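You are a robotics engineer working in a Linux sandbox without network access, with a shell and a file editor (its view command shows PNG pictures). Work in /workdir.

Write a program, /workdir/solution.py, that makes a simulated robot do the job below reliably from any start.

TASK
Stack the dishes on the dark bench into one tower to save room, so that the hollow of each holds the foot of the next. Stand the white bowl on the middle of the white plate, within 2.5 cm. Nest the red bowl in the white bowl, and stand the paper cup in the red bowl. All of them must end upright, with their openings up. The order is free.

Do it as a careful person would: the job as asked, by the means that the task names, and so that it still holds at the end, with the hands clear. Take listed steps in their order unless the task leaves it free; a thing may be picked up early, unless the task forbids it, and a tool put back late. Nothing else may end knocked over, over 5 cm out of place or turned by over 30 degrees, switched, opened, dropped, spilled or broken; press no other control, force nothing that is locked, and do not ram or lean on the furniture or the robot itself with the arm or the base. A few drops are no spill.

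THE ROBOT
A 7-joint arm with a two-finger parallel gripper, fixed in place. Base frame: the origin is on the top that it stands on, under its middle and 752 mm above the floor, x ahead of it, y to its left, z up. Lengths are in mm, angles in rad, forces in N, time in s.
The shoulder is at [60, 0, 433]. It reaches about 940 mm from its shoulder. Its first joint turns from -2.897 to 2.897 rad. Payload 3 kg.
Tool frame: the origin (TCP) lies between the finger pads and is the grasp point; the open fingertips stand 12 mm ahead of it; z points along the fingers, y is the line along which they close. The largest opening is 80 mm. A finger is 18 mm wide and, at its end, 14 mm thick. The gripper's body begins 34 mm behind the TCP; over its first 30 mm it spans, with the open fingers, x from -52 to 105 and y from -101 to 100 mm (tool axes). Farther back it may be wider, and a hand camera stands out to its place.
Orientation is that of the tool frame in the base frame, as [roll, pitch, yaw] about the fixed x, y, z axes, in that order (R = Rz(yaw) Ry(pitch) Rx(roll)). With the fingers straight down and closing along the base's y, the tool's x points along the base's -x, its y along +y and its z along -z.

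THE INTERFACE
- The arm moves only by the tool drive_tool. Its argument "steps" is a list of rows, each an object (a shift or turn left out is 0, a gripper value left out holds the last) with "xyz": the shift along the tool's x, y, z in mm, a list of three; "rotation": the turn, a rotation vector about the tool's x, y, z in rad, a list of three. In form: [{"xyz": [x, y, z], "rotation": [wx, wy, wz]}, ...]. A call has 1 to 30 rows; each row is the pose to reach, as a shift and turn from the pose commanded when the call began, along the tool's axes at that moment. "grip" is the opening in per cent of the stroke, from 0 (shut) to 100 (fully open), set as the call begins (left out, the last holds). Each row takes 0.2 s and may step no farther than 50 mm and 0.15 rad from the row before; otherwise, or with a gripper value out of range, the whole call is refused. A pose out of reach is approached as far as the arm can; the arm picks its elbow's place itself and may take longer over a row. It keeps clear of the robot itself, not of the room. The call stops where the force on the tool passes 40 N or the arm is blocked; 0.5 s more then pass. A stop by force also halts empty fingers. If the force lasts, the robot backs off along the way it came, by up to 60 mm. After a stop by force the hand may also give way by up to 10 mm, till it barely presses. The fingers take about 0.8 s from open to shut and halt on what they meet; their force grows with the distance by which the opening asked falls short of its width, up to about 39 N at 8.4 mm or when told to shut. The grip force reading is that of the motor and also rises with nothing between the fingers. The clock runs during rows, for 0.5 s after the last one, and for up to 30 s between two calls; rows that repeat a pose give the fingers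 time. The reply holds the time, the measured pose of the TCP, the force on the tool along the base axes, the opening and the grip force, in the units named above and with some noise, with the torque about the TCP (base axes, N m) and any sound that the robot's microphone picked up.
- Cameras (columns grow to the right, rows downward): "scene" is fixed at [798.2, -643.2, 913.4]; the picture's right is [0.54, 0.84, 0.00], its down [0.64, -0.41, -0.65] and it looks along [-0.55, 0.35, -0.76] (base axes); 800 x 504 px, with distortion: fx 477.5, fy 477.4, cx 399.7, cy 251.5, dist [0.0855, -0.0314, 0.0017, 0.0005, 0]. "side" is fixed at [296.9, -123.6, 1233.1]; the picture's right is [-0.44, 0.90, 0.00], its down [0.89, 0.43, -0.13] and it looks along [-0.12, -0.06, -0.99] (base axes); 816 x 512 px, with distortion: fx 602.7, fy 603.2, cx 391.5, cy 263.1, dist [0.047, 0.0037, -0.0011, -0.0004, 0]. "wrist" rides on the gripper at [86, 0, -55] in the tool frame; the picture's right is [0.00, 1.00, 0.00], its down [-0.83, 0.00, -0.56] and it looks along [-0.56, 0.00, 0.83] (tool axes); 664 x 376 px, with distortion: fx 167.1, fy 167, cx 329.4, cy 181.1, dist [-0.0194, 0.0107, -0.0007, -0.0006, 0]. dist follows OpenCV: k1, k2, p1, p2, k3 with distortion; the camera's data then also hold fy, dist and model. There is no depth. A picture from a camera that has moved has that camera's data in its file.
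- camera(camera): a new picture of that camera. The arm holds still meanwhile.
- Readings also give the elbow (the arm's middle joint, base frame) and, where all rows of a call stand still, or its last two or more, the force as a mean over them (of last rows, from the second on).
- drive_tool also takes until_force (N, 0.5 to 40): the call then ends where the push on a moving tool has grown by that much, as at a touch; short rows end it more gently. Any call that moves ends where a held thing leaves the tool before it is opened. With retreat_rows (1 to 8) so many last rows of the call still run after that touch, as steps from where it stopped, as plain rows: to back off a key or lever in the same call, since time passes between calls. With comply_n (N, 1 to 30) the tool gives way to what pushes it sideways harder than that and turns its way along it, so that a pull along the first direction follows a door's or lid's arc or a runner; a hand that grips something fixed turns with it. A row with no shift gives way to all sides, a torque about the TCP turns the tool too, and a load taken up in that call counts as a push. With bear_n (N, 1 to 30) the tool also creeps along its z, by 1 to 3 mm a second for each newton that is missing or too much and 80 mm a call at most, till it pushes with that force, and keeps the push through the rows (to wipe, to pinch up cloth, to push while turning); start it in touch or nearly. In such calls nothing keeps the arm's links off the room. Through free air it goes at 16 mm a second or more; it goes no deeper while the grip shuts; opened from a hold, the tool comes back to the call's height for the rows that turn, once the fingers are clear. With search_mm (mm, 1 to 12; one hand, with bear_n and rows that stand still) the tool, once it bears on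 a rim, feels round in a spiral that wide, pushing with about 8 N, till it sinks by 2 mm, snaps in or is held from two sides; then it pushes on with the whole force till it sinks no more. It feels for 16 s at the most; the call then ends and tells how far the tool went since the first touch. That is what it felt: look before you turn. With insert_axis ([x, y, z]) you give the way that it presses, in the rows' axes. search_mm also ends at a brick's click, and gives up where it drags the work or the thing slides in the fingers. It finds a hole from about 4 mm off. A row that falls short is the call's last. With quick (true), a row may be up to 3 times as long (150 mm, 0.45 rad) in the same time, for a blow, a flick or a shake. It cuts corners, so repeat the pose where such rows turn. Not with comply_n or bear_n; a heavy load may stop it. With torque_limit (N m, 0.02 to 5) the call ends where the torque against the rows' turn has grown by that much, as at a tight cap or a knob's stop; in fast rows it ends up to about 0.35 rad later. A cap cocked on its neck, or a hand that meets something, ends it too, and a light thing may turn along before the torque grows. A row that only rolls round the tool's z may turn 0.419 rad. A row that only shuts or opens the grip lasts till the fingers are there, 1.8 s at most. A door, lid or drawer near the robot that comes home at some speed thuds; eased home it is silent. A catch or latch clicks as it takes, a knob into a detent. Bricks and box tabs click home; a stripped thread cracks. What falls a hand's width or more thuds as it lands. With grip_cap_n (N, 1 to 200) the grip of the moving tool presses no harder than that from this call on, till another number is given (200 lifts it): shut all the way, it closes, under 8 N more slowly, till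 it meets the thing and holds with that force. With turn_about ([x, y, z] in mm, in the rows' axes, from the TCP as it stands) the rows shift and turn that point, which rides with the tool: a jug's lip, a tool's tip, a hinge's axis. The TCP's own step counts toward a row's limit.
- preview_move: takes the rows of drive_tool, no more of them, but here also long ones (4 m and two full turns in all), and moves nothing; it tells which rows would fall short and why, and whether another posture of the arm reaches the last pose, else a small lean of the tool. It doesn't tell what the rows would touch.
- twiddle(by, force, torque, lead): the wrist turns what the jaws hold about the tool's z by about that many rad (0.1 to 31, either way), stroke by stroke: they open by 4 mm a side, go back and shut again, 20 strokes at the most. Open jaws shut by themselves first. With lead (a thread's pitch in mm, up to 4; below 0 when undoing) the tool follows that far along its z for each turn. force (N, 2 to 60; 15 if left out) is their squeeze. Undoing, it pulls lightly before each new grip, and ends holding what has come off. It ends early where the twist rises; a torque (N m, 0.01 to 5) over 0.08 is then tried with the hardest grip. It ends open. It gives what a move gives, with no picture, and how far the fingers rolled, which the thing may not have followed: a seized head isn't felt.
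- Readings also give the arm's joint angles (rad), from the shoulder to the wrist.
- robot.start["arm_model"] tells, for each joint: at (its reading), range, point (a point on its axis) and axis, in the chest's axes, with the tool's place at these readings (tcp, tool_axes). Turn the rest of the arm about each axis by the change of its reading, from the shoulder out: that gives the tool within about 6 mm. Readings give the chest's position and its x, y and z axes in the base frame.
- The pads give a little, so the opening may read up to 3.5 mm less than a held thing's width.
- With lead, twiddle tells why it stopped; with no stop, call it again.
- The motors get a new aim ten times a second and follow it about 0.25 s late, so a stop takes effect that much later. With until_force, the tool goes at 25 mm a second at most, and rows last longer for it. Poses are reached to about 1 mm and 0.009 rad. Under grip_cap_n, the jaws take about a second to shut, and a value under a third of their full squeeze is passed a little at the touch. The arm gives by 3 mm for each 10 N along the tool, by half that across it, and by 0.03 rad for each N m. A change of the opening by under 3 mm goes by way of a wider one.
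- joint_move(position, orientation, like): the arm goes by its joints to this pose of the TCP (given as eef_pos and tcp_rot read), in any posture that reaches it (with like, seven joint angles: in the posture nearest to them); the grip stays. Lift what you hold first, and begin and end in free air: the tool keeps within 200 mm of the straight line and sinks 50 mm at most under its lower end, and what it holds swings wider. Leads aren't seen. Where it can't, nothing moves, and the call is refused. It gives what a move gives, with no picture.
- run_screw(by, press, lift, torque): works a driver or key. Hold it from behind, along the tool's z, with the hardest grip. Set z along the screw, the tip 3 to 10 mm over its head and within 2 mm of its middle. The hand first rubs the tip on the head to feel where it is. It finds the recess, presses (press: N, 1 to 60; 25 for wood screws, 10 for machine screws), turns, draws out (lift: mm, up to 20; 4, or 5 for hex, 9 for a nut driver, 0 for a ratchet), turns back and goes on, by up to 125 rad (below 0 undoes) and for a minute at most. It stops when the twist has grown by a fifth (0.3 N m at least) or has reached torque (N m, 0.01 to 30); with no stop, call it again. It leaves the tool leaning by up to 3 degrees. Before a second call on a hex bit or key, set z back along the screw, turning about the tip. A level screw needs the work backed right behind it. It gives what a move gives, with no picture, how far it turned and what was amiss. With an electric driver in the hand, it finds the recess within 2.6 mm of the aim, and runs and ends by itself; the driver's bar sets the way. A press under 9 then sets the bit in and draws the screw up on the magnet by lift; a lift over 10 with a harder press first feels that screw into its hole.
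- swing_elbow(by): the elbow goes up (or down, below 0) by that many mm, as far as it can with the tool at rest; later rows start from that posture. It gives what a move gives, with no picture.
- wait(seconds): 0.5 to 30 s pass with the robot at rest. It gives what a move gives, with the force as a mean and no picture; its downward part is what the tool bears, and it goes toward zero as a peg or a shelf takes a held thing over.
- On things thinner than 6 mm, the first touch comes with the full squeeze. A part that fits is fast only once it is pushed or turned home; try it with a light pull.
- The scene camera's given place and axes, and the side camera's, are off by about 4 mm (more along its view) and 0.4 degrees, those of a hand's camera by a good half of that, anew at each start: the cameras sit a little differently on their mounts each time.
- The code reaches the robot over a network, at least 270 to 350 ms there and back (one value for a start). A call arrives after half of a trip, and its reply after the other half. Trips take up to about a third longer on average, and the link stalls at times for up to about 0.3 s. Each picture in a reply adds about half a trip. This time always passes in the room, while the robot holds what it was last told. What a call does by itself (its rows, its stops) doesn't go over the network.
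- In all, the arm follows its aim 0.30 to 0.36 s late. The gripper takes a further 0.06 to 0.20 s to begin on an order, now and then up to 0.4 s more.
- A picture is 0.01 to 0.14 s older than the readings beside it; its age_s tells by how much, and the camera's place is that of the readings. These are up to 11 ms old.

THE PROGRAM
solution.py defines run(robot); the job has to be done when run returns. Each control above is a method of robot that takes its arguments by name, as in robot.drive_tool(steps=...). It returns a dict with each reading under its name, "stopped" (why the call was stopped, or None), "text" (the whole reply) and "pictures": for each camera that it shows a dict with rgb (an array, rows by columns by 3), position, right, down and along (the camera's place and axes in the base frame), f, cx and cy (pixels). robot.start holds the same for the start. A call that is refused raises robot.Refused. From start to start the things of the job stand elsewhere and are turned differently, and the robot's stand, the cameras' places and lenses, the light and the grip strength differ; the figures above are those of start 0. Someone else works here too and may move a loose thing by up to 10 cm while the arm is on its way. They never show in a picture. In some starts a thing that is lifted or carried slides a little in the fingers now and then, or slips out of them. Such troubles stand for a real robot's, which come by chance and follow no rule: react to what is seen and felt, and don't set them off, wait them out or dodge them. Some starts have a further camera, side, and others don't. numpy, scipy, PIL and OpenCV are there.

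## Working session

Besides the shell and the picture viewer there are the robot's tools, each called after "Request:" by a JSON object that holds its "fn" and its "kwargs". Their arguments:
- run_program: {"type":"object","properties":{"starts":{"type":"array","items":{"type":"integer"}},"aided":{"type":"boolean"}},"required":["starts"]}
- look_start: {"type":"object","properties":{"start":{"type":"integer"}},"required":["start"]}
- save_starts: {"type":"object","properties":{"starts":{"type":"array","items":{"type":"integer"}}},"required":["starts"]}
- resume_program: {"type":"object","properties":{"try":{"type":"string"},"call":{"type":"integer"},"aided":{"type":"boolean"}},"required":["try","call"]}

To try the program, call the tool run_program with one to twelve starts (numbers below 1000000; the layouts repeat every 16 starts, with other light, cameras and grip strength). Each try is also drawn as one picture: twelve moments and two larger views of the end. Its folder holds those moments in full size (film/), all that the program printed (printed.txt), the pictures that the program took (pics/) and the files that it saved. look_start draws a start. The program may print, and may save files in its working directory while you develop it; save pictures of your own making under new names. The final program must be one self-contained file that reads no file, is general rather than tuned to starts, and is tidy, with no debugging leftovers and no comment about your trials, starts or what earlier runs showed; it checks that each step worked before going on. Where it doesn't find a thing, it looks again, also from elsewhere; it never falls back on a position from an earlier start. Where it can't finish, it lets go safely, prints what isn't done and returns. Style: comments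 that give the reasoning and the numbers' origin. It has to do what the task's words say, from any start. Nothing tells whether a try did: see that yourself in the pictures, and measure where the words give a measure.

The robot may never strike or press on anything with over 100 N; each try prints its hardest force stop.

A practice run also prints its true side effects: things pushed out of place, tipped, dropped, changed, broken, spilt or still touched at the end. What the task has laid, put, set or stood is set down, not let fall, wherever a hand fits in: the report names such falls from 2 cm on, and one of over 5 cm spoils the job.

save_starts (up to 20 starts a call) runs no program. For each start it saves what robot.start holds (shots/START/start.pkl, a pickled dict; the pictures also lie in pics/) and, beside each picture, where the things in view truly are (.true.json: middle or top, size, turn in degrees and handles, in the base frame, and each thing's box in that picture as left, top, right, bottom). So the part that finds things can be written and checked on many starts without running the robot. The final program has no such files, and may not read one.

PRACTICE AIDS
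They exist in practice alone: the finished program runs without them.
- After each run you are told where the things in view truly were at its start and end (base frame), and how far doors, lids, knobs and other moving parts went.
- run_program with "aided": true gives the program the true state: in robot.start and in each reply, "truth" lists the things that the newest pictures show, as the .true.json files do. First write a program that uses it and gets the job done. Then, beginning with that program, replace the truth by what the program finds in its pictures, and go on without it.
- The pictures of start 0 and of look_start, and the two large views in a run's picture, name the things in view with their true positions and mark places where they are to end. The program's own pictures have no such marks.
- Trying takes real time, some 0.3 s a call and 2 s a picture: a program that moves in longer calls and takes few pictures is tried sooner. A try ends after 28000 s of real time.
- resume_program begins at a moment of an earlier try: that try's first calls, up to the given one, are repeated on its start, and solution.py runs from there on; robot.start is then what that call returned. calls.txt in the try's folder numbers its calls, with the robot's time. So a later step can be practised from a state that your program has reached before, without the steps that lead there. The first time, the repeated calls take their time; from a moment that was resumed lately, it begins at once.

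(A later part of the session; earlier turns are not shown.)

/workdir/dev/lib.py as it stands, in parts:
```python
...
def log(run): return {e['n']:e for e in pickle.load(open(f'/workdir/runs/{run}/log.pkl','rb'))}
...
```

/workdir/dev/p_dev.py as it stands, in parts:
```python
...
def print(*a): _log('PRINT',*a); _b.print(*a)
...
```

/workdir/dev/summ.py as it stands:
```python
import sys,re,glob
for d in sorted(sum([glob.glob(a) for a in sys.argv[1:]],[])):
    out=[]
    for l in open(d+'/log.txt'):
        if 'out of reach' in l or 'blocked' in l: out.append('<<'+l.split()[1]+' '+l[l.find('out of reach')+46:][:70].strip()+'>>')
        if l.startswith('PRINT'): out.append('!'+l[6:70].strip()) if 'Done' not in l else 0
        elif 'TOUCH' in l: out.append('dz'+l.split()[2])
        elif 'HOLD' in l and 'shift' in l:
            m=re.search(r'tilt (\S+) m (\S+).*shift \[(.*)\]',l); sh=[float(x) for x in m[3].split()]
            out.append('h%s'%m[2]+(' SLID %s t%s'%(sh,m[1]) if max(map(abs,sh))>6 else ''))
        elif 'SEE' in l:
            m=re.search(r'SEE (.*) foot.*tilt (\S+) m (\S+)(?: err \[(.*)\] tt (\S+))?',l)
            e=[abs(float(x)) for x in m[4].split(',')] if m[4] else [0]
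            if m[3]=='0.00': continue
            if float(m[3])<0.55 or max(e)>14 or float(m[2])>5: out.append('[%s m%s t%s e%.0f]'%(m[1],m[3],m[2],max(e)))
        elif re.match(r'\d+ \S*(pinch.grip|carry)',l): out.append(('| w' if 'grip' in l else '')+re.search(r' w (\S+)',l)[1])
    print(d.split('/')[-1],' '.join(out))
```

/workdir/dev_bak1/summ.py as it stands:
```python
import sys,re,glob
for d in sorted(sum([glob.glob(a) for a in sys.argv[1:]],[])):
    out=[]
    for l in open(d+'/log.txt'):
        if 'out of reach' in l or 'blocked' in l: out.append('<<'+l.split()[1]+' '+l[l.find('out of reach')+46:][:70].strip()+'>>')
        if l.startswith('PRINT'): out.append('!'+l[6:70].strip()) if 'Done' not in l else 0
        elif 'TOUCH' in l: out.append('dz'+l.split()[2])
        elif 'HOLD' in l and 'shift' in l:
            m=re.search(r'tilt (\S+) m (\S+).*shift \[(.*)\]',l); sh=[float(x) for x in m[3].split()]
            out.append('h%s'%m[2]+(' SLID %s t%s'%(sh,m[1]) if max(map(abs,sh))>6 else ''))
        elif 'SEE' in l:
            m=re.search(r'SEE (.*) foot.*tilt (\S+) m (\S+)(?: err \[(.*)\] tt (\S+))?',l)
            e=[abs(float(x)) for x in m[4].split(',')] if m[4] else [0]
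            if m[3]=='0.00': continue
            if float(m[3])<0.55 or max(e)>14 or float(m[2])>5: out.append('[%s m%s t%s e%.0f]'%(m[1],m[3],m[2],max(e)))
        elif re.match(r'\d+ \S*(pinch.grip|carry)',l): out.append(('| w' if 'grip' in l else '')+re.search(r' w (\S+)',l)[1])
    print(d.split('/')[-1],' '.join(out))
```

```bash
cd /workdir && python dev/summ.py 'runs/033_*' | cut -c1-300; cd dev; python - <<'E'
from lib import *
for r in('033_start247','033_start263','033_start242','033_start258'):
    L=log(r); last=None
    for e in L.values():
        c=e['truth']['serving plate']['centre']
        if c!=last: print(r,e['tag'],c)
        last=c
E
grep -v best /workdir/runs/033_start254/log.txt | grep -B9 -A9 "slipped" | cut -c1-210
```

```text
033_start242 !PUSHED red bowl to r 882 tilt 0 | w11.6 11.5 h0.85 11.5 h0.73 dz1.7 | w11.6 11.6 h0.81 11.6 h0.77 dz8.6 | w4.5 4.7 h0.79 dz-2.0
033_start247 !PUSHED red bowl to r 935 tilt 0 | w10.2 10.2 h0.81 10.2 h0.79 dz0.9 | w3.3 3.4 h0.77 SLID [-1.4, 3.2, 9.9] t8.5 3.4 h0.89 dz3.0 | w2.6 2.6 h0.79 dz-1.5
033_start248 !PUSHED red bowl to r 933 tilt 0 | w11.0 11.0 h0.83 10.8 h0.73 dz0.7 | w4.0 4.0 h0.77 SLID [2.1, 2.2, 11.4] t7.6 4.0 h0.81 dz0.8 | w3.1 2.9 h0.82 dz-1.8
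033_start251 !PUSHED white bowl to r 933 tilt 0 | w4.8 3.8 h0.85 SLID [-2.5, 0.4, 17.5] t6.4 3.8 h0.89 dz-1.4 | w11.5 11.4 h0.81 9.9 h0.86 dz6.5 | w3.9 3.9 h0.83 dz-1.6
033_start254 !PUSHED red bowl to r 904 tilt 0 | w11.1 11.1 h0.79 27.5 0.2 !Setback: the white bowl slipped out of the fingers. [white bowl m0.52 t0.0 e2] | w11.9 12.7 h0.85 SLID [1.3, 11.4, 6.4] t10.9 12.7 h0.74 dz1.3 | w10.0 10.0 h0.77 10.0 h0.77 dz10.4 | w3.4 3.4 h0.79 dz-2.1
033_start258 !PUSHED red bowl to r 855 tilt 0 | w11.5 11.5 h0.87 11.5 h0.68 dz1.1 | w9.9 9.9 h0.83 9.9 h0.84 dz10.8 | w4.4 4.4 h0.81 dz-1.4
033_start263 !PUSHED red bowl to r 857 tilt 0 | w11.4 11.4 h0.83 11.4 h0.73 dz1.7 | w10.1 10.1 h0.79 10.1 h0.91 dz9.9 | w4.6 4.6 h0.84 dz-1.3
033_start264 !PUSHED paper cup to r 841 tilt 0 | w10.9 10.9 h0.82 SLID [6.6, -3.0, 0.3] t2.0 10.9 h0.76 dz0.6 | w11.2 11.2 h0.83 11.2 h0.80 dz7.4 | w2.7 2.7 h0.81 dz-0.4
033_start267 !PUSHED white bowl to r 898 tilt 0 | w10.3 10.3 h0.83 10.3 h0.82 dz0.9 | w10.1 10.1 h0.63 10.1 h0.83 dz7.1 | w3.7 3.7 h0.85 dz-1.6
033_start270 !PUSHED red bowl to r 903 tilt 0 | w10.9 10.9 h0.87 10.9 h0.74 dz0.3 | w9.6 9.6 h0.80 3.1 h0.81 3.1 h0.81 dz4.3 | w4.1 4.0 h0.85 dz-1.9
033_start280 !PUSHED paper cup to r 884 tilt 0 | w11.5 11.5 h0.83 11.5 h0.70 dz0.3 | w10.5 10.6 h0.79 SLID [7.4, -0.5, -0.2] t1.9 10.5 h0.92 dz6.7 | w2.4 2.4 h0.83 dz-0.5
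033_start283 !PUSHED white bowl to r 933 tilt 0 | w4.0 3.2 h0.87 SLID [0.2, 2.6, 18.7] t5.4 3.2 h0.87 dz-0.8 | w9.9 10.0 h0.78 10.0 h0.77 dz8.1 | w2.5 2.5 h0.72 dz-3.0
033_start247 1 survey [530.0, -343.0, 13.0]
033_start247 9 build [532.0, -349.0, 13.0]
033_start263 1 survey [530.0, -343.0, 13.0]
033_start263 9 build [531.0, -344.0, 13.0]
033_start242 1 survey [399.0, 448.0, 13.0]
033_start242 9 build [400.0, 448.0, 13.0]
033_start258 1 survey [399.0, 448.0, 13.0]
033_start258 9 build [400.0, 448.0, 13.0]
23 advance.pinch 49.6 [479.4, 96.7, 50.5] F [0.8, -0.2, 0.3] T [-0.01, 0.01, 0.02] w 48.2 0.1 [0.1, 0.64, 0.09, 2.35, 0.42, 0.4, -1.18]  
24 advance.pinch.grip 51.2 [479.3, 97.0, 50.6] F [-0.01, 0.98, 0.35] T [-0.04, 0.08, -0.1] w 11.1 34.8 [0.1, 0.64, 0.09, 2.35, 0.42, 0.4, -1.18]  
   HOLD white bowl foot [422.0, 135.7, -0.0] tilt 0.0 m 0.88 err [0.0, -2.3, -0.0] tt 0 
25 advance.carry 53.3 [479.4, 95.6, 120.9] F [-0.2, -0.1, -2.5] T [-0.12, -0.19, 0.04] w 11.1 34.7 [0.12, 0.42, 0.06, 2.44, 0.37, 0.52, -1.12]  
26 PIC wrist
   HOLD white bowl foot [421.6, 133.2, 69.8] tilt 1.0 m 0.79 err [0.0, -1.8, 0.8] tt 1 shift [0.9 0.2 0.1]
27 advance.carry 62.0 [569.5, 224.5, 131.4] F [-0.4, 0.4, 0.6] T [-0.03, -0.01, 0.02] w 27.5 0.3 [0.3, 0.62, 0.08, 2.0, 0.26, 0.75, -0.97] stopped in row 7: the force on the tool changed by as much as was aske 
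28 PIC wrist
29 advance.carry 66.7 [599.8, 269.9, 104.1] F [-0.2, -0.6, 0.6] T [0.01, -0.03, 0.01] w 0.2 27.5 [0.34, 0.78, 0.08, 1.78, 0.22, 0.8, -0.93]  
PRINT Setback: the white bowl slipped out of the fingers.
30 let_go.release.grip 68.2 [600.0, 269.7, 104.2] F [0.04, -0.13, -0.18] T [0.03, 0.01, 0.0] w 24.1 0.2 [0.34, 0.78, 0.08, 1.78, 0.22, 0.8, -0.93]  
31 let_go.release.withdraw 70.1 [612.5, 265.4, 147.0] F [-0.2, 0.1, 0.3] T [0.0, 0.01, -0.02] w 24.1 0.0 [0.33, 0.71, 0.08, 1.77, 0.21, 0.88, -0.92]  
32 let_go.release.withdraw 71.5 [612.0, 266.2, 198.0] F [1.0, -0.1, -0.3] T [-0.01, 0.01, 0.02] w 48.1 0.0 [0.32, 0.61, 0.08, 1.79, 0.2, 0.96, -0.9]  
33 PIC scene
34 PIC side
35 PIC wrist
   SEE white bowl foot [504.4, 267.5, 0.0] tilt 0.0 m 0.81 err [-1.6, -2.5, -5.0] tt 0
36 advance.approach.travel 81.0 [405.1, 291.5, 155.6] F [-0.2, 0.2, -0.2] T [-0.01, 0.0, -0.05] w 48.1 0.1 [1.0, 0.34, -0.34, 2.55, -0.93, 0.15, 0.25]  
37 PIC wrist
```

```bash
cd /workdir && ls dev && cat dev/mk.sh && wc -l dev/p_*.py && cat dev/p_head.py dev/p_job.py
```

```text
a_glob.py
aided.py
common.py
data.py
final.py
glob.pkl
lib.py
logsheet.py
ls.py
m_scene_0.png
m_scene_1.png
m_scene_2.png
m_scene_3.png
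m_side_0.png
m_side_1.png
m_side_2.png
m_side_3.png
m_side_all.png
m_wrist_0.png
m_wrist_1.png
m_wrist_2.png
m_wrist_3.png
m_wrist_all.png
mk.sh
mont.py
moved.py
old_job.py
old_vis.py
p_dev.py
p_head.py
p_job.py
p_kin.py
p_vis.py
s.png
sheet.py
slides.py
summ.py
summ.sh
t1.py
t10.py
t11.py
t12.py
t13.py
t14.py
t2.py
t3.py
t4.py
t5.pkl
t5.py
t6.py
t7.py
t8.py
t9.py
t_col.py
t_dev.py
t_glob.py
t_map.py
t_p10.py
t_p11.py
t_plan.py
t_prof.py
vis0.py
x_318.py
x_cup.py
x_drop.py
x_far.py
x_hold.py
x_hold2.py
x_hold3.py
x_pinch.py
x_shove.py
zoom.png
cd /workdir/dev
cat p_head.py p_vis.py p_kin.py p_job.py > final.py
if [ "$1" = final ]; then cp final.py ../solution.py; else cat final.py p_dev.py $1 > ../solution.py; fi
python -m py_compile ../solution.py && wc -l ../solution.py
   47 dev/p_dev.py
  135 dev/p_head.py
  526 dev/p_job.py
  172 dev/p_kin.py
  296 dev/p_vis.py
 1176 total
"""Stack a white bowl, a red bowl and a paper cup on a plate.

Each dish is a known surface of revolution. Its pose is found by fitting its outline to the
edges in a picture: roughly in the fixed cameras, exactly in the wrist camera. All dishes are
wider than the jaws open, so each is pinched at its rim, one finger inside and one outside.
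Lengths are in mm, angles in rad, forces in N, and poses in the base frame.
"""
from contextlib import suppress
from dataclasses import dataclass, field, replace
from itertools import product

import cv2
import numpy as np
from scipy.spatial.transform import Rotation

UP = np.array([0.0, 0.0, 1.0])


def unit(v):
    return v / (np.linalg.norm(v, axis=-1, keepdims=True) + 1e-9)


def dot(a, b):
    return np.einsum("...i,...i->...", a, b)


def turn(rotvec):
    return Rotation.from_rotvec(rotvec).as_matrix()


def rotvec(matrix):
    return Rotation.from_matrix(matrix).as_rotvec()


def apart(a, b):
    """Distance as seen from above."""
    return np.linalg.norm(a[..., :2] - b[..., :2], axis=-1)


# ---------------------------------------------------------------------------- the dishes

@dataclass(frozen=True)
class Shape:
    wall: tuple          # (radius, height) points of the outer wall, from the foot to the rim
    lip: float           # half the thickness of the rounded rim
    ring: tuple = None   # (radius, height) of the dark crease round the inner floor
    tinted: tuple = None  # the heights between which the outer wall is red or brown

    @property
    def radius(self):
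        return self.wall[-1][0]

    @property
    def height(self):
        return self.wall[-1][1]

    def radius_at(self, height):
        radii, heights = np.transpose(self.wall)
        return np.interp(height, heights, radii, left=-1.0)


PLATE, WHITE, RED, CUP = "plate", "white bowl", "red bowl", "paper cup"
TOWER = (PLATE, WHITE, RED, CUP)
BOWL_WALL = ((32, 0), (33, 5), (44, 12), (56, 24), (65.5, 38), (71.5, 53), (75, 68))
SHAPES = {
    PLATE: Shape(((70, 0), (120, 26)), 2.0),
    WHITE: Shape(BOWL_WALL, 2.0, ring=(31, 11)),
    RED: Shape(BOWL_WALL, 2.0, ring=(31, 11), tinted=(0, 68)),
    CUP: Shape(((30.5, 0), (43.5, 109), (45, 112)), 1.5, ring=(27, 5), tinted=(20, 90)),
}


@dataclass(frozen=True)
class Dish:
    name: str
    foot: np.ndarray                                     # the middle of its underside
    axis: np.ndarray = field(default_factory=UP.copy)    # from the foot to the opening
    match: float = 0.0                                   # 0..1, how well a picture bore it out

    @property
    def shape(self):
        return SHAPES[self.name]

    @property
    def middle(self):
        return self.foot + self.axis * self.shape.height / 2

    @property
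    def rim(self):
        return self.foot + self.axis * self.shape.height

    @property
    def tilt(self):
        return np.arccos(np.clip(self.axis[2], -1, 1))

    def moved(self, shift, spin=np.eye(3)):
        """The dish turned about its middle, then shifted."""
        axis = spin @ self.axis
        return replace(self, foot=self.middle + shift - axis * self.shape.height / 2, axis=axis)

    def steadied(self):
        """The dish taken as upright, if its tilt is within the error of measuring (3 degrees)."""
        return self if self.tilt > 0.055 else replace(self, foot=self.rim - self.shape.height * UP, axis=UP)

    def outline(self, eye, count):
        return [part[0] for part in outlines(self.shape, self.foot[None], self.axis[None], eye, count)]

    def surface(self, heights, inset=0.0):
        """Points round the wall at these heights, and the level outward direction at each."""
        across = unit(np.cross(self.axis, [0.6, 0.8, 0.01]))
        out = turn(np.outer(np.arange(24) * np.pi / 12, self.axis)) @ across
        heights = np.asarray(heights, float)[:, None, None]
        points = self.foot + heights * self.axis + (self.shape.radius_at(heights) - inset) * out
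        return points, np.broadcast_to(out, points.shape)

    def off_rim(self, points, eye):
        """By how far the lines of sight through these points miss this dish's rim."""
        ray = unit(points - eye)
        crossing = eye - self.rim + ray * ((self.rim - eye) @ self.axis / (ray @ self.axis + 1e-9))[..., None]
        foreshortening = np.linalg.norm(np.cross(unit(crossing), ray), axis=-1)
        return abs(np.linalg.norm(crossing, axis=-1) - self.shape.radius) * foreshortening

    def hides(self, points, eye, margin=0.0):
        """Which lines of sight cross this dish's wall, made wider and higher by the margin."""
        shape = self.shape
        ray = unit(eye - points)
        bound = np.hypot(shape.radius, shape.height / 2) + margin
        along = np.maximum(dot(self.middle - points, ray)[..., None] + np.linspace(-bound, bound, 28), 0)
        local = (points - self.foot)[..., None, :] + along[..., None] * ray[..., None, :]
        height = local @ self.axis
        radius = np.sqrt(np.maximum(dot(local, local) - height ** 2, 0))
        inside = radius < shape.radius_at(height) + margin
        below_rim = (height[..., 1:] + height[..., :-1]) / 2 < shape.height + margin
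        return ((inside[..., 1:] != inside[..., :-1]) & below_rim).any(-1)



# ---------------------------------------------------------------------------- planning

CRUISE = 210.0                        # at this height the empty hand passes 50 mm over the whole tower
SWINGS = np.arange(-1.8, 3.41, 0.2)   # the last joint's range, less a margin
HOPELESS = 45.0                       # see awkwardness
# Corners of the gripper's body and of its camera, in the tool frame.
HAND = np.array([(x, y, z) for x in (-32, 32) for y in (-101, -50, 0, 50, 101) for z in (-34, -95)]
                + [(x, y, z) for x in (-52, 70, 105) for y in (-25, 25) for z in (-34, -80)], float)


@dataclass(frozen=True)
class Obstacle:
    """An upright box with rounded corners."""
    centre: np.ndarray
    radius: float
    top: float
    half_size: tuple = (0, 0)

    @classmethod
    def round(cls, dish):
        shape, sine = dish.shape, np.sin(dish.tilt)
        return cls(dish.middle, shape.radius + sine * shape.height / 3, max(dish.rim[2], dish.foot[2]) + sine * shape.radius)

    def gap(self, points):
        """The level distance to points."""
        outside = np.maximum(abs(points[..., :2] - self.centre[:2]) - self.half_size, 0)
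        return np.maximum(np.linalg.norm(outside, axis=-1) - self.radius, 0)

    def distance(self, points):
        return np.hypot(self.gap(points), np.maximum(points[..., 2] - self.top, 0))


# The robot's own stand, with the arm's column and the camera post on it, sized from the pictures.
STAND = Obstacle(np.array([-22.5, 40]), 0, 100, (172.5, 170))
FIXTURES = (STAND, Obstacle(COLUMN, 85, np.inf), Obstacle(np.array([-160, 165]), 40, np.inf))


def seat_height(name, under):
    """The height of a dish's foot on another: on its floor or, bowl in bowl, on its wall."""
    return under.foot[2] + (5.0 if under.name == PLATE else 8.0 if name == CUP else 25.0)


def overreach(dish):
    """How far a dish has to come nearer: the plain pinch gets to a rim 812 mm from the column.

    Half is made up by the hand's lean, and at 26 mm the open inner finger just clears the wall.
    """
    return np.clip((apart(dish.foot, COLUMN) - dish.shape.radius - 812) / 2, 0, 26)


def as_pinched(dish):
    """A dish as it will be in the shut jaws. Far out, they draw it in and tip it toward the robot."""
    dish, inward = dish.steadied(), unit((COLUMN - dish.foot) * [1, 1, 0])
    near_rim = dish.rim + dish.shape.radius * inward - 18 * UP
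    spin = turn(np.cross(UP, inward) * overreach(dish) / 100)
    return replace(dish, foot=near_rim + overreach(dish) * inward + spin @ (dish.foot - near_rim), axis=spin @ dish.axis)


def pinch_poses(dish, side, pitch, swings, under=None):
    """Tool poses that pinch a dish's rim; the side tells which finger is the inner one.

    The fingers lean like the wall, may be pitched along it, and go as deep as their pads still
    lie flat on it. In a nest they go less deep: their tips, 15 mm on, must clear the lower rim.
    """
    shape = dish.shape
    depth, lean = (20.0, 0.13) if dish.name == CUP else (18.0, 0.3)
    square = righting(dish.axis).T @ downward(bearing(dish.foot) + swings)
    out = -side * square[..., 1]
    if under:
        depth = np.clip((dish.rim + shape.radius * out - under.rim)[..., 2:] - 15, 8, depth)
    places = dish.rim - depth * dish.axis + (shape.radius_at(shape.height - depth) - 0.7) * out
    return places, square @ turn([-side * lean, 0, 0]) @ turn([0, pitch, 0])


def lookout_pose(angle):
    """A roomy pose at a bearing; at 450 mm the hand is over the tallest thing about, the pot."""
    return COLUMN + [380 * np.cos(angle), 380 * np.sin(angle), 450], downward(angle)


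def awkwardness(kinematics, places, axes, obstacles):
    """0 for tool poses that, also when raised, the arm reaches freely with 40 mm round the hand.

    It passes HOPELESS where the hand would touch something or fall short by 2 cm.
    """
    cost = 0
    for lifted in (places, places * [1, 1, 0] + CRUISE * UP):
        hand = lifted[:, None] + HAND @ np.swapaxes(axes, 1, 2)
        room = np.min([hand[..., 2], *(obstacle.distance(hand) for obstacle in (*FIXTURES, *obstacles))], axis=(0, 2))
        cost = cost + kinematics.solve(lifted, axes)[1] + 10 * np.maximum(1 - room / 40, 0) ** 2 + 5 * np.maximum(10 - room, 0)
    return cost


# ---------------------------------------------------------------------------- keeping track

SURE = 0.75      # a match that nothing else in the room comes up to
LIKELY = 0.5     # enough for a dish close to the wrist camera, near where it is expected
FAINT = 0.35     # enough where it was stood: white on white, much of an outline doesn't show
UPRIGHT = 0.14   # 8 degrees; the tilt of a half-hidden dish is only measured to about 6
LYING = 1.44     # the tilt of the cup on its side; a bowl rights itself from over 0.5


class Setback(Exception):
    """A step that didn't work out. The hand is made safe and the job is taken up again."""


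class Bench:
    """What is known about the dishes."""

    def __init__(self):
        self.dishes = {}          # where each dish was last seen
        self.lost = set(TOWER)    # those that have to be searched for
        self.tower = [PLATE]      # those that were seen to stand right, from the bottom up

    def others(self, *names):
        return [dish for name, dish in self.dishes.items() if name not in names and name not in self.lost]

    def obstacles(self, *names):
        return [Obstacle.round(dish) for dish in self.others(*names)]

    def under(self, dish):
        """The dish that this one rests on, if its foot (25 mm round its middle) is over one."""
        lower = [other for other in self.others(dish.name)
                 if (other.name == PLATE or other.foot[2] < dish.foot[2] - 2)
                 and apart(other.foot, dish.foot) < other.shape.radius + 25]
        return max(lower, key=lambda other: other.foot[2], default=None)

    def seat(self, name):
        """The dish as it should stand on the one before it."""
        under = self.dishes[TOWER[TOWER.index(name) - 1]]
        return Dish(name, np.append(under.foot[:2], seat_height(name, under)))

    def seated(self, dish):
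        """Half of the task's 25 mm is allowed for the white bowl; the rest is for measuring.

        A hollow centres what stands in it, so the top dish also vouches for those that it covers.
        """
        centred = apart(dish.foot, self.dishes[PLATE].foot) < {WHITE: 12.5, RED: 17, CUP: 21}[dish.name]
        return centred and np.linalg.norm(dish.foot - self.seat(dish.name).foot) < 18 and dish.tilt < UPRIGHT

    def record(self, dish):
        if dish.name == PLATE and PLATE in self.dishes:   # the tower goes with its plate
            for name in self.tower[1:]:
                self.dishes[name] = self.dishes[name].moved(dish.foot - self.dishes[PLATE].foot)
        self.dishes[dish.name] = dish
        self.lost.discard(dish.name)

    def refine(self, view, guess):
        """Fit a guess. On another dish it is taken as standing upright, unless it plainly leans."""
        name, others, under = guess.name, self.others(guess.name), self.under(guess)
        dish = fit(view, guess, others, free=name != PLATE)
        if not -15 < dish.foot[2] < 90:   # under the bench, or higher than the other dishes could hold it
            dish = replace(guess, match=0.0)
        if not under:
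            return dish
        upright = fit(view, Dish(name, np.append(guess.foot[:2], seat_height(name, under))), others, free=False)
        return dish if dish.match > upright.match + (0.1 if dish.tilt > UPRIGHT else 0.3) else upright

    def measure(self, view, name):
        """A dish in the wrist camera: at its last place, or moved by 10 cm, or fallen near it."""
        last = self.dishes[name]
        dish = self.refine(view, last)
        if dish.match < (LIKELY if name in self.tower[1:] else SURE):
            moved = guesses(view, name, level_grid(last.foot, 130, 5), last.axis, 4.0)
            dish = best_of([dish, *(self.refine(view, guess) for guess in moved)])
        if dish.match < (FAINT if name in self.tower else SURE) and name != PLATE:
            leans = np.linspace(0, LYING, 7)[:7 if name == CUP else 3]
            fallen = guesses(view, name, *fallen_poses(view, last, 150, leans), 5.0)
            if name == CUP and RED in self.tower:
                fallen += cradled_cups(self.dishes[RED])
            dish = best_of([dish, *(self.refine(view, guess) for guess in fallen)])
        return dish

    def find(self, view, name):
        dish = self.measure(view, name)
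        stayed = name in self.tower[1:] and apart(dish.foot, self.dishes[name].foot) < 10
        if dish.match < (FAINT if stayed else LIKELY):
            self.lost.add(name)
< truncated lines 398-459 >
...[name] = best_of([best.get(name), bench.search(views, name)])
                if best[name] and best[name].match >= SURE:
                    bench.record(best[name])
        for name in sorted(bench.lost, key=TOWER.index):
            if best[name] and best[name].match >= LIKELY:   # it gets a close look before it is touched
                bench.record(best[name])
        return not bench.lost

    def inspect(self, name):
        """Measure a dish from close by."""
        bench, view = self.bench, self.arm.view("wrist")
        if apart(bench.dishes[name].foot, bench.dishes[PLATE].foot) < 150:
            plate = bench.measure(view, PLATE)   # first, lest its rim be taken for the dish's own
            if plate.match >= LIKELY:
                bench.record(plate)
        dish = bench.find(view, name)
        if dish.tilt < 0.055 and abs(dish.foot[2]) < 12 and not bench.under(dish):
            # It stands on the bench, at height 0: the height measured is the camera's error.
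            self.arm.eye_error += dish.foot[2] * UP
            dish = dish.moved(-dish.foot[2] * UP)
            bench.record(dish)
        return dish

    # -- the dish in the fingers

    def hold(self, dish):
        self.held = replace(dish, foot=(dish.foot - self.arm.place) @ self.arm.axes, axis=dish.axis @ self.arm.axes)
        self.bench.dishes[dish.name] = dish

    def in_hand(self):
        """The held dish in the base frame, provided that the fingers still have it."""
        dish = replace(self.held, foot=self.arm.place + self.arm.axes @ self.held.foot, axis=self.arm.axes @ self.held.axis)
        self.bench.dishes[dish.name] = dish
        if self.arm.opening < 0.8:   # the thinnest wall, the cup's, keeps them over 2 mm apart
            self.held = None
            self.bench.dishes[dish.name] = Dish(dish.name, dish.foot * [1, 1, 0])
            self.bench.lost.add(dish.name)
            raise Setback(f"the {dish.name} slipped out of the fingers")
        return dish

    def measure_held(self, view):
        """A dish may slide along the fingers and pivot between the pads; could it be made out?"""
        dish, tool, place = self.in_hand(), self.arm.axes, self.arm.place
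        angles = np.linspace(-0.54, 0.54, 19)
        slide, roll, pitch = (a.ravel() for a in np.meshgrid(np.arange(-6, 19, 3), angles, angles))
        spins = turn(np.outer(roll, tool[:, 0]) + np.outer(pitch, tool[:, 1]))
        feet = place + spins @ (dish.foot - place) + np.outer(slide, tool[:, 2])
        found = fit(view, dish, [], True)
        slid = best_of(fit(view, guess, [], True, 4.5) for guess in guesses(view, dish.name, feet, spins @ dish.axis, 3.0))
        # A rim seen at a slant looks much the same when tilted the other way, so a slide must be plain.
        if slid and slid.match > found.match + 0.08:
            found = slid
        if found.match >= LIKELY:
            self.hold(found)
        return found.match >= LIKELY

    # -- moves

    def expect_free(self):
        if self.arm.stopped:
            raise Setback(f"a move ended early ({self.arm.stopped})")

    def travel(self, place, axes):
        """Move the empty hand, 350 mm wide of the robot's column: up early and down late."""
        start = self.arm.place
        path = route(start, place, 350)
        ramps = np.minimum(start[2] + apart(path, start), place[2] + apart(path, place))
        tools = self.arm.turning(path, axes)
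        cruise = CRUISE - min(0, (tools[:, 2] @ HAND.T).min())   # a hand that leans far hangs lower
        path[:, 2] = np.clip(ramps, cruise, max(cruise, start[2], place[2]))
        self.arm.sweep(path, tools, place, 42, grip=OPEN)
        self.expect_free()
        if abs(self.arm.joints[2]) > 0.4:   # the elbow has drifted aside, where it would limit the next moves
            self.arm.repose(place, axes)

    def choose_pinch(self, dish, goal):
        """The side, pitch and swing that leave most room at both ends, with little turning."""
        kinematics, obstacles = self.arm.kinematics, self.bench.obstacles(dish.name)
        choices = []
        # A pitch of 0.3 moves the wrist by 60 mm, which helps very near the column and far out.
        # On a toppled cup it takes half of the right angle, so that the hand stays off the bench.
        pitches = (0.0, 0.3, -0.3) if dish.tilt < 0.7 else (0.5, -0.5, 0.75, -0.75)
        for side, pitch in product((1, -1), pitches):
            places, axes = pinch_poses(as_pinched(dish), side, pitch, SWINGS, self.bench.under(dish))
            cost = awkwardness(kinematics, places, axes, obstacles)
            cost = np.where(cost < HOPELESS, cost + 5 * abs(pitch), np.inf)
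            cost -= 0.05 * places[:, 2]   # a leaning dish has most room under its high side
            onward = awkwardness(kinematics, *pinch_poses(goal, side, pitch, SWINGS), obstacles)
            cost += (onward + 0.3 * abs(SWINGS[:, None] - SWINGS)).min(1)
            cost += 0.1 * abs(SWINGS - swing_and_lean(self.arm.place, self.arm.axes)[0])
            for swing in (swing for *which, _, swing in self.tried if which == [dish.name, side]):
                cost += 0.5 * np.exp(-((SWINGS - swing) / 0.6) ** 2)   # a new try gets a new view
            choices.append((cost.min(), side, pitch, SWINGS[cost.argmin()]))
        cost, *choice = min(choices)
        if np.isinf(cost):
            self.bench.lost.add(dish.name)   # it may have been seen wrongly
            raise Setback(f"the hand can't get at the {dish.name}")
        return choice

    def approach(self, name, goal):
        """Bring the open fingers over a dish's rim; returns the tool pose of the pinch."""
        def pose(dish):
            return pinch_poses(as_pinched(dish), *choice, self.bench.under(dish))

        for _ in range(4):
            expected = self.bench.dishes[name]
            choice = self.choose_pinch(expected, goal)
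            self.tried.append((name, *choice))
            place, axes = pose(expected)
            self.travel(place - 110 * axes[:, 2], axes)
            # From 110 mm the camera sees wherever the dish may have been moved to. The last
            # look is from 50 mm, with the fingertips still 18 mm over the rim.
            dish = self.inspect(name)
            if np.linalg.norm(dish.rim - expected.rim) > 30 or abs(dish.tilt - expected.tilt) > UPRIGHT:
                continue
            place, axes = pose(dish)
            self.arm.line(place - 50 * axes[:, 2], axes, grip=100 if overreach(dish) else OPEN)
            self.expect_free()
            if np.linalg.norm(self.inspect(name).rim - dish.rim) < 10:
                return pose(self.bench.dishes[name])
        raise Setback(f"the {name} doesn't keep still")

    def pinch(self, name, place, axes):
        self.stood.discard(name)
        self.arm.line(place, axes, step=10, until_force=5)
        if np.linalg.norm(self.arm.place - place) > 8:
            raise Setback(f"a finger met something at the {name}")
        self.arm.grip(0)
        if not 0.8 < self.arm.opening < 16:   # a bowl's curved wall keeps the pads 12 mm apart
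            self.arm.grip(OPEN)
            raise Setback(f"the fingers missed the wall of the {name}")
        dish = as_pinched(self.bench.dishes[name])
        if not self.bench.under(dish):
            self.vacated.append(dish.foot * [1, 1, 0])
        self.hold(dish)

    def plan_carry(self, goal):
        """Tool poses that bring the held dish upright over its goal, and which pass over a dish.

        The way is no higher than need be, since the dish might slip.
        """
        dish, arm = self.in_hand(), self.arm
        obstacles = self.bench.obstacles(dish.name)
        level = righting(dish.steadied().axis) @ arm.axes
        swing = swing_and_lean(dish.foot, arm.axes)[0]
        axes = turn(np.outer(SWINGS - swing_and_lean(goal.foot, level)[0], UP)) @ level
        cost = awkwardness(arm.kinematics, goal.foot - axes @ self.held.foot, axes, obstacles)
        path = route(dish.foot, goal.foot, 280)
        tools = arm.turning(path, axes[np.argmin(cost + 0.3 * abs(SWINGS - swing))])
        wall = (dish.surface(np.linspace(0, dish.shape.height, 4))[0].reshape(-1, 3) - arm.place) @ arm.axes
        load = np.vstack([wall, HAND]) @ np.swapaxes(tools, 1, 2)
        places = (path - tools @ self.held.foot) * [1, 1, 0]
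        heights = (45 - load[..., 2]).max(1)   # flat tools may lie about on the bench
        # On the way a bowl gets more room, because its weight pulls it down when the grip gives.
        headroom = np.minimum(HEADROOM + apart(path, goal.foot), 33 if dish.name == CUP else 52)
        lift = headroom[:, None] - load[..., 2]
        over_dish = np.zeros(len(path), bool)
        # A dish may have been seen only from afar, so it gets a wider berth than the stand.
        for obstacle, berth in [(STAND, 15), *((obstacle, 40) for obstacle in obstacles)]:
            near = obstacle.gap(places[:, None] + load) < berth
            heights = np.maximum(heights, ((obstacle.top + lift) * near).max(1))
            over_dish |= near[:, :len(wall)].any(1) & (obstacle is not STAND)
        places[:, 2] = (heights - apart(places[:, None], places)).max(1)   # on 45 degree ramps
        return places, tools, over_dish

    def carry(self, goal):
        """A bowl that has drooped would shove what it meets, so near a dish the hand feels its way."""
        places, tools, over_dish = self.plan_carry(goal)
        feel = goal.name != CUP and over_dish.any()   # the cup is too light to shove anything
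        free = over_dish.argmax() + 1 if feel else len(places)
        self.arm.sweep(places[:free], tools[:free], places[free - 1], 35)
        for _ in range(4 if feel else 0):   # a small slide jolts the hand as much as a touch does
            self.in_hand()
            self.measure_held(self.arm.view("wrist"))
            places, tools, _ = self.plan_carry(goal)
            self.arm.sweep(places, tools, places[-1], 35, until_force=2)
            if not self.arm.stopped:
                break
        self.in_hand()
        self.expect_free()

    def lower(self, goal):
        """Line the held dish up with its goal and let it down till it touches; is it there?"""
        dish, arm = self.in_hand(), self.arm
        axes = righting(dish.steadied().axis) @ arm.axes
        place = goal.foot - axes @ self.held.foot
        arm.line(place + (dish.foot[2] - goal.foot[2]) * UP, axes)
        # A stop takes 0.3 s, so the last stretch goes at 10 mm/s. 2 N is just over the noise.
        arm.line(place + 18 * UP, axes, step=5, until_force=3)
        if not arm.stopped:
            arm.line(place - 15 * UP, axes, step=2, until_force=2)
        # The outer finger meets the white rim when the red bowl has about 10 mm to go.
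        return self.in_hand().foot[2] < goal.foot[2] + 16

    def release(self):
        self.held = None
        self.arm.grip(AJAR)
        self.withdraw()

    def withdraw(self):
        """Draw the fingers off a rim the way that they point, then rise."""
        self.arm.line(self.arm.place - 45 * self.arm.axes[:, 2], step=15)
        self.arm.line(self.arm.place + 50 * UP, grip=OPEN)

    # -- steps

    def stack(self, name):
        bench = self.bench
        place, axes = self.approach(name, bench.seat(name))
        if name in self.stood and bench.seated(bench.dishes[name]):   # seen from nearer, it is right after all
            bench.tower.append(name)
            return self.withdraw()
        self.pinch(name, place, axes)
        for _ in range(4):
            self.carry(bench.seat(name))
            view = self.arm.view("wrist")
            if not self.measure_held(view):
                raise Setback(f"the {name} can't be made out in the fingers")
            bench.check_tower(view)
            if apart(self.in_hand().foot, bench.seat(name).foot) < 35 and self.lower(bench.seat(name)):
                self.release()
                self.stood.add(name)
                bench.record(bench.seat(name))
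                bench.tower.append(name)
                return bench.check_tower(self.arm.view("wrist"))
        raise Setback(f"the {name} doesn't go down into its place")

    def free_place(self, name):
        """The dish standing on the roomiest of the places that the bench is known to have."""
        obstacles = (STAND, *self.bench.obstacles(name))
        return Dish(name, max(self.vacated, key=lambda spot: min(obstacle.gap(spot) for obstacle in obstacles)))

    def let_go(self):
        """Leave nothing in the fingers: a held dish is stood on a free place of the bench."""
        if self.held:
            goal = self.free_place(self.held.name)
            with suppress(Setback, self.arm.robot.Refused):
                self.carry(goal)
                self.measure_held(self.arm.view("wrist"))
                if self.lower(goal):
                    return self.release()
        if self.held:   # wherever the hand got to, the dish is let go only where it is borne
            self.arm.line(self.arm.place - (self.bench.dishes[self.held.name].foot[2] + 15) * UP, step=2, until_force=2)
            self.bench.lost.add(self.held.name)
        if self.arm.opening < 16:
            self.release()
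        elif self.arm.place[2] < CRUISE - 50:
            self.withdraw()
        if self.arm.cramped:   # straight moves don't get the arm off a joint's limit
            self.arm.repose(*lookout_pose(bearing(self.arm.place)))

    def advance(self):
        """Stack the next dish, after clearing away what lies out of turn on it or on the tower."""
        bench = self.bench
        name = TOWER[len(bench.tower)]
        in_the_way = [dish for dish in bench.others(name, *bench.tower) if bench.under(dish)]
        if not in_the_way or not self.vacated:
            return self.stack(name)
        top = max(in_the_way, key=lambda dish: dish.foot[2]).name
        self.pinch(top, *self.approach(top, self.free_place(top)))
        self.let_go()

    def build(self):
        """Returns whether the tower was seen complete with the hand clear of it."""
        for _ in range(ROUNDS):
            try:
                if not self.survey():
                    print("Nowhere to be seen:", ", ".join(sorted(self.bench.lost)))
                    return False
                if len(self.bench.tower) == len(TOWER):
                    self.arm.line(self.arm.place + 50 * UP)
                    self.bench.check_tower(self.arm.view("wrist"))
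                    return True
                self.advance()
            except (Setback, self.arm.robot.Refused) as setback:
                print(f"Setback: {setback}.")
                self.let_go()
        return False


def run(robot):
    job = Job(robot)
    if job.build():
        print("Done: plate, white bowl, red bowl and paper cup stand in one tower.")
    else:
        print("Not done: not stacked or not confirmed:", ", ".join(TOWER[min(len(job.bench.tower), 3):]))
```

```bash
cd /workdir && sed -n 195,285p dev/p_job.py
```

```text
    def search(self, views, name):
        """The best match on the whole bench, as far as the arm reaches."""
        feet = level_grid(COLUMN, 1020, 8)
        feet = feet[(STAND.gap(feet) > 0) & (abs(bearing(feet)) < 2.2)]
        best = None
        for view in sorted(views, key=lambda view: view.on_hand != (name in self.dishes)):
            if view.on_hand and name in self.dishes:
                best = best_of([best, self.measure(view, name)])
            if not best or best.match < 0.85:
                found = [fit(view, guess, self.others(name), False, 9.0) for guess in guesses(view, name, feet, UP, 6.0)]
                best = best_of([best, *found])
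            if name == CUP and name in self.dishes and (not best or best.match < 0.85):   # it may have rolled
                rolled = guesses(view, name, *fallen_poses(view, self.dishes[name], 450, [LYING]), 5.0)
                best = best_of([best, *(self.refine(view, guess) for guess in rolled)])
        return best


# ---------------------------------------------------------------------------- the job

OPEN, AJAR = 60, 30   # per cent; ajar, the inner finger is free and the outer one not far out
HEADROOM = 28.0       # under a dish over its goal: it may have sagged by 25 mm in the fingers
LOOKOUTS = (-1.0, 0.0, 1.0)   # bearings from which the arm hides different things
ROUNDS = 24           # three moves would do; the rest is for setbacks


class Job:
    def __init__(self, robot):
        self.arm, self.bench = Arm(robot), Bench()
        self.held = None      # the dish in the fingers, in the tool frame
        self.stood = set()    # the dishes that the hand has set down on the tower
        self.vacated = []     # places on the bench from which a dish was lifted
        self.tried = []       # (name, side, pitch, swing) of the approaches so far

    # -- looking

    def survey(self):
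        """Search for the lost dishes, from new places while one is missing; are all found?"""
        bench, best = self.bench, {}
        lookouts = sorted(LOOKOUTS, key=lambda lookout: abs(lookout - bearing(self.arm.place)))
        for lookout in (None, *lookouts):
            if not bench.lost:
                break
            if lookout is not None:
                self.travel(*lookout_pose(lookout))
            views = [self.arm.view(camera) for camera in self.arm.cameras]
            for name in sorted(bench.lost, key=TOWER.index):
                best[name] = best_of([best.get(name), bench.search(views, name)])
                if best[name] and best[name].match >= SURE:
                    bench.record(best[name])
        for name in sorted(bench.lost, key=TOWER.index):
            if best[name] and best[name].match >= LIKELY:   # it gets a close look before it is touched
                bench.record(best[name])
        return not bench.lost

    def inspect(self, name):
        """Measure a dish from close by."""
        bench, view = self.bench, self.arm.view("wrist")
        if apart(bench.dishes[name].foot, bench.dishes[PLATE].foot) < 150:
            plate = bench.measure(view, PLATE)   # first, lest its rim be taken for the dish's own
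            if plate.match >= LIKELY:
                bench.record(plate)
        dish = bench.find(view, name)
        if dish.tilt < 0.055 and abs(dish.foot[2]) < 12 and not bench.under(dish):
            # It stands on the bench, at height 0: the height measured is the camera's error.
            self.arm.eye_error += dish.foot[2] * UP
            dish = dish.moved(-dish.foot[2] * UP)
            bench.record(dish)
        return dish

    # -- the dish in the fingers

    def hold(self, dish):
        self.held = replace(dish, foot=(dish.foot - self.arm.place) @ self.arm.axes, axis=dish.axis @ self.arm.axes)
        self.bench.dishes[dish.name] = dish

    def in_hand(self):
        """The held dish in the base frame, provided that the fingers still have it."""
        dish = replace(self.held, foot=self.arm.place + self.arm.axes @ self.held.foot, axis=self.arm.axes @ self.held.axis)
        self.bench.dishes[dish.name] = dish
        if self.arm.opening < 0.8:   # the thinnest wall, the cup's, keeps them over 2 mm apart
            self.held = None
            self.bench.dishes[dish.name] = Dish(dish.name, dish.foot * [1, 1, 0])
            self.bench.lost.add(dish.name)
            raise Setback(f"the {dish.name} slipped out of the fingers")
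        return dish

    def measure_held(self, view):
        """A dish may slide along the fingers and pivot between the pads; could it be made out?"""
        dish, tool, place = self.in_hand(), self.arm.axes, self.arm.place
        angles = np.linspace(-0.54, 0.54, 19)
        slide, roll, pitch = (a.ravel() for a in np.meshgrid(np.arange(-6, 19, 3), angles, angles))
```

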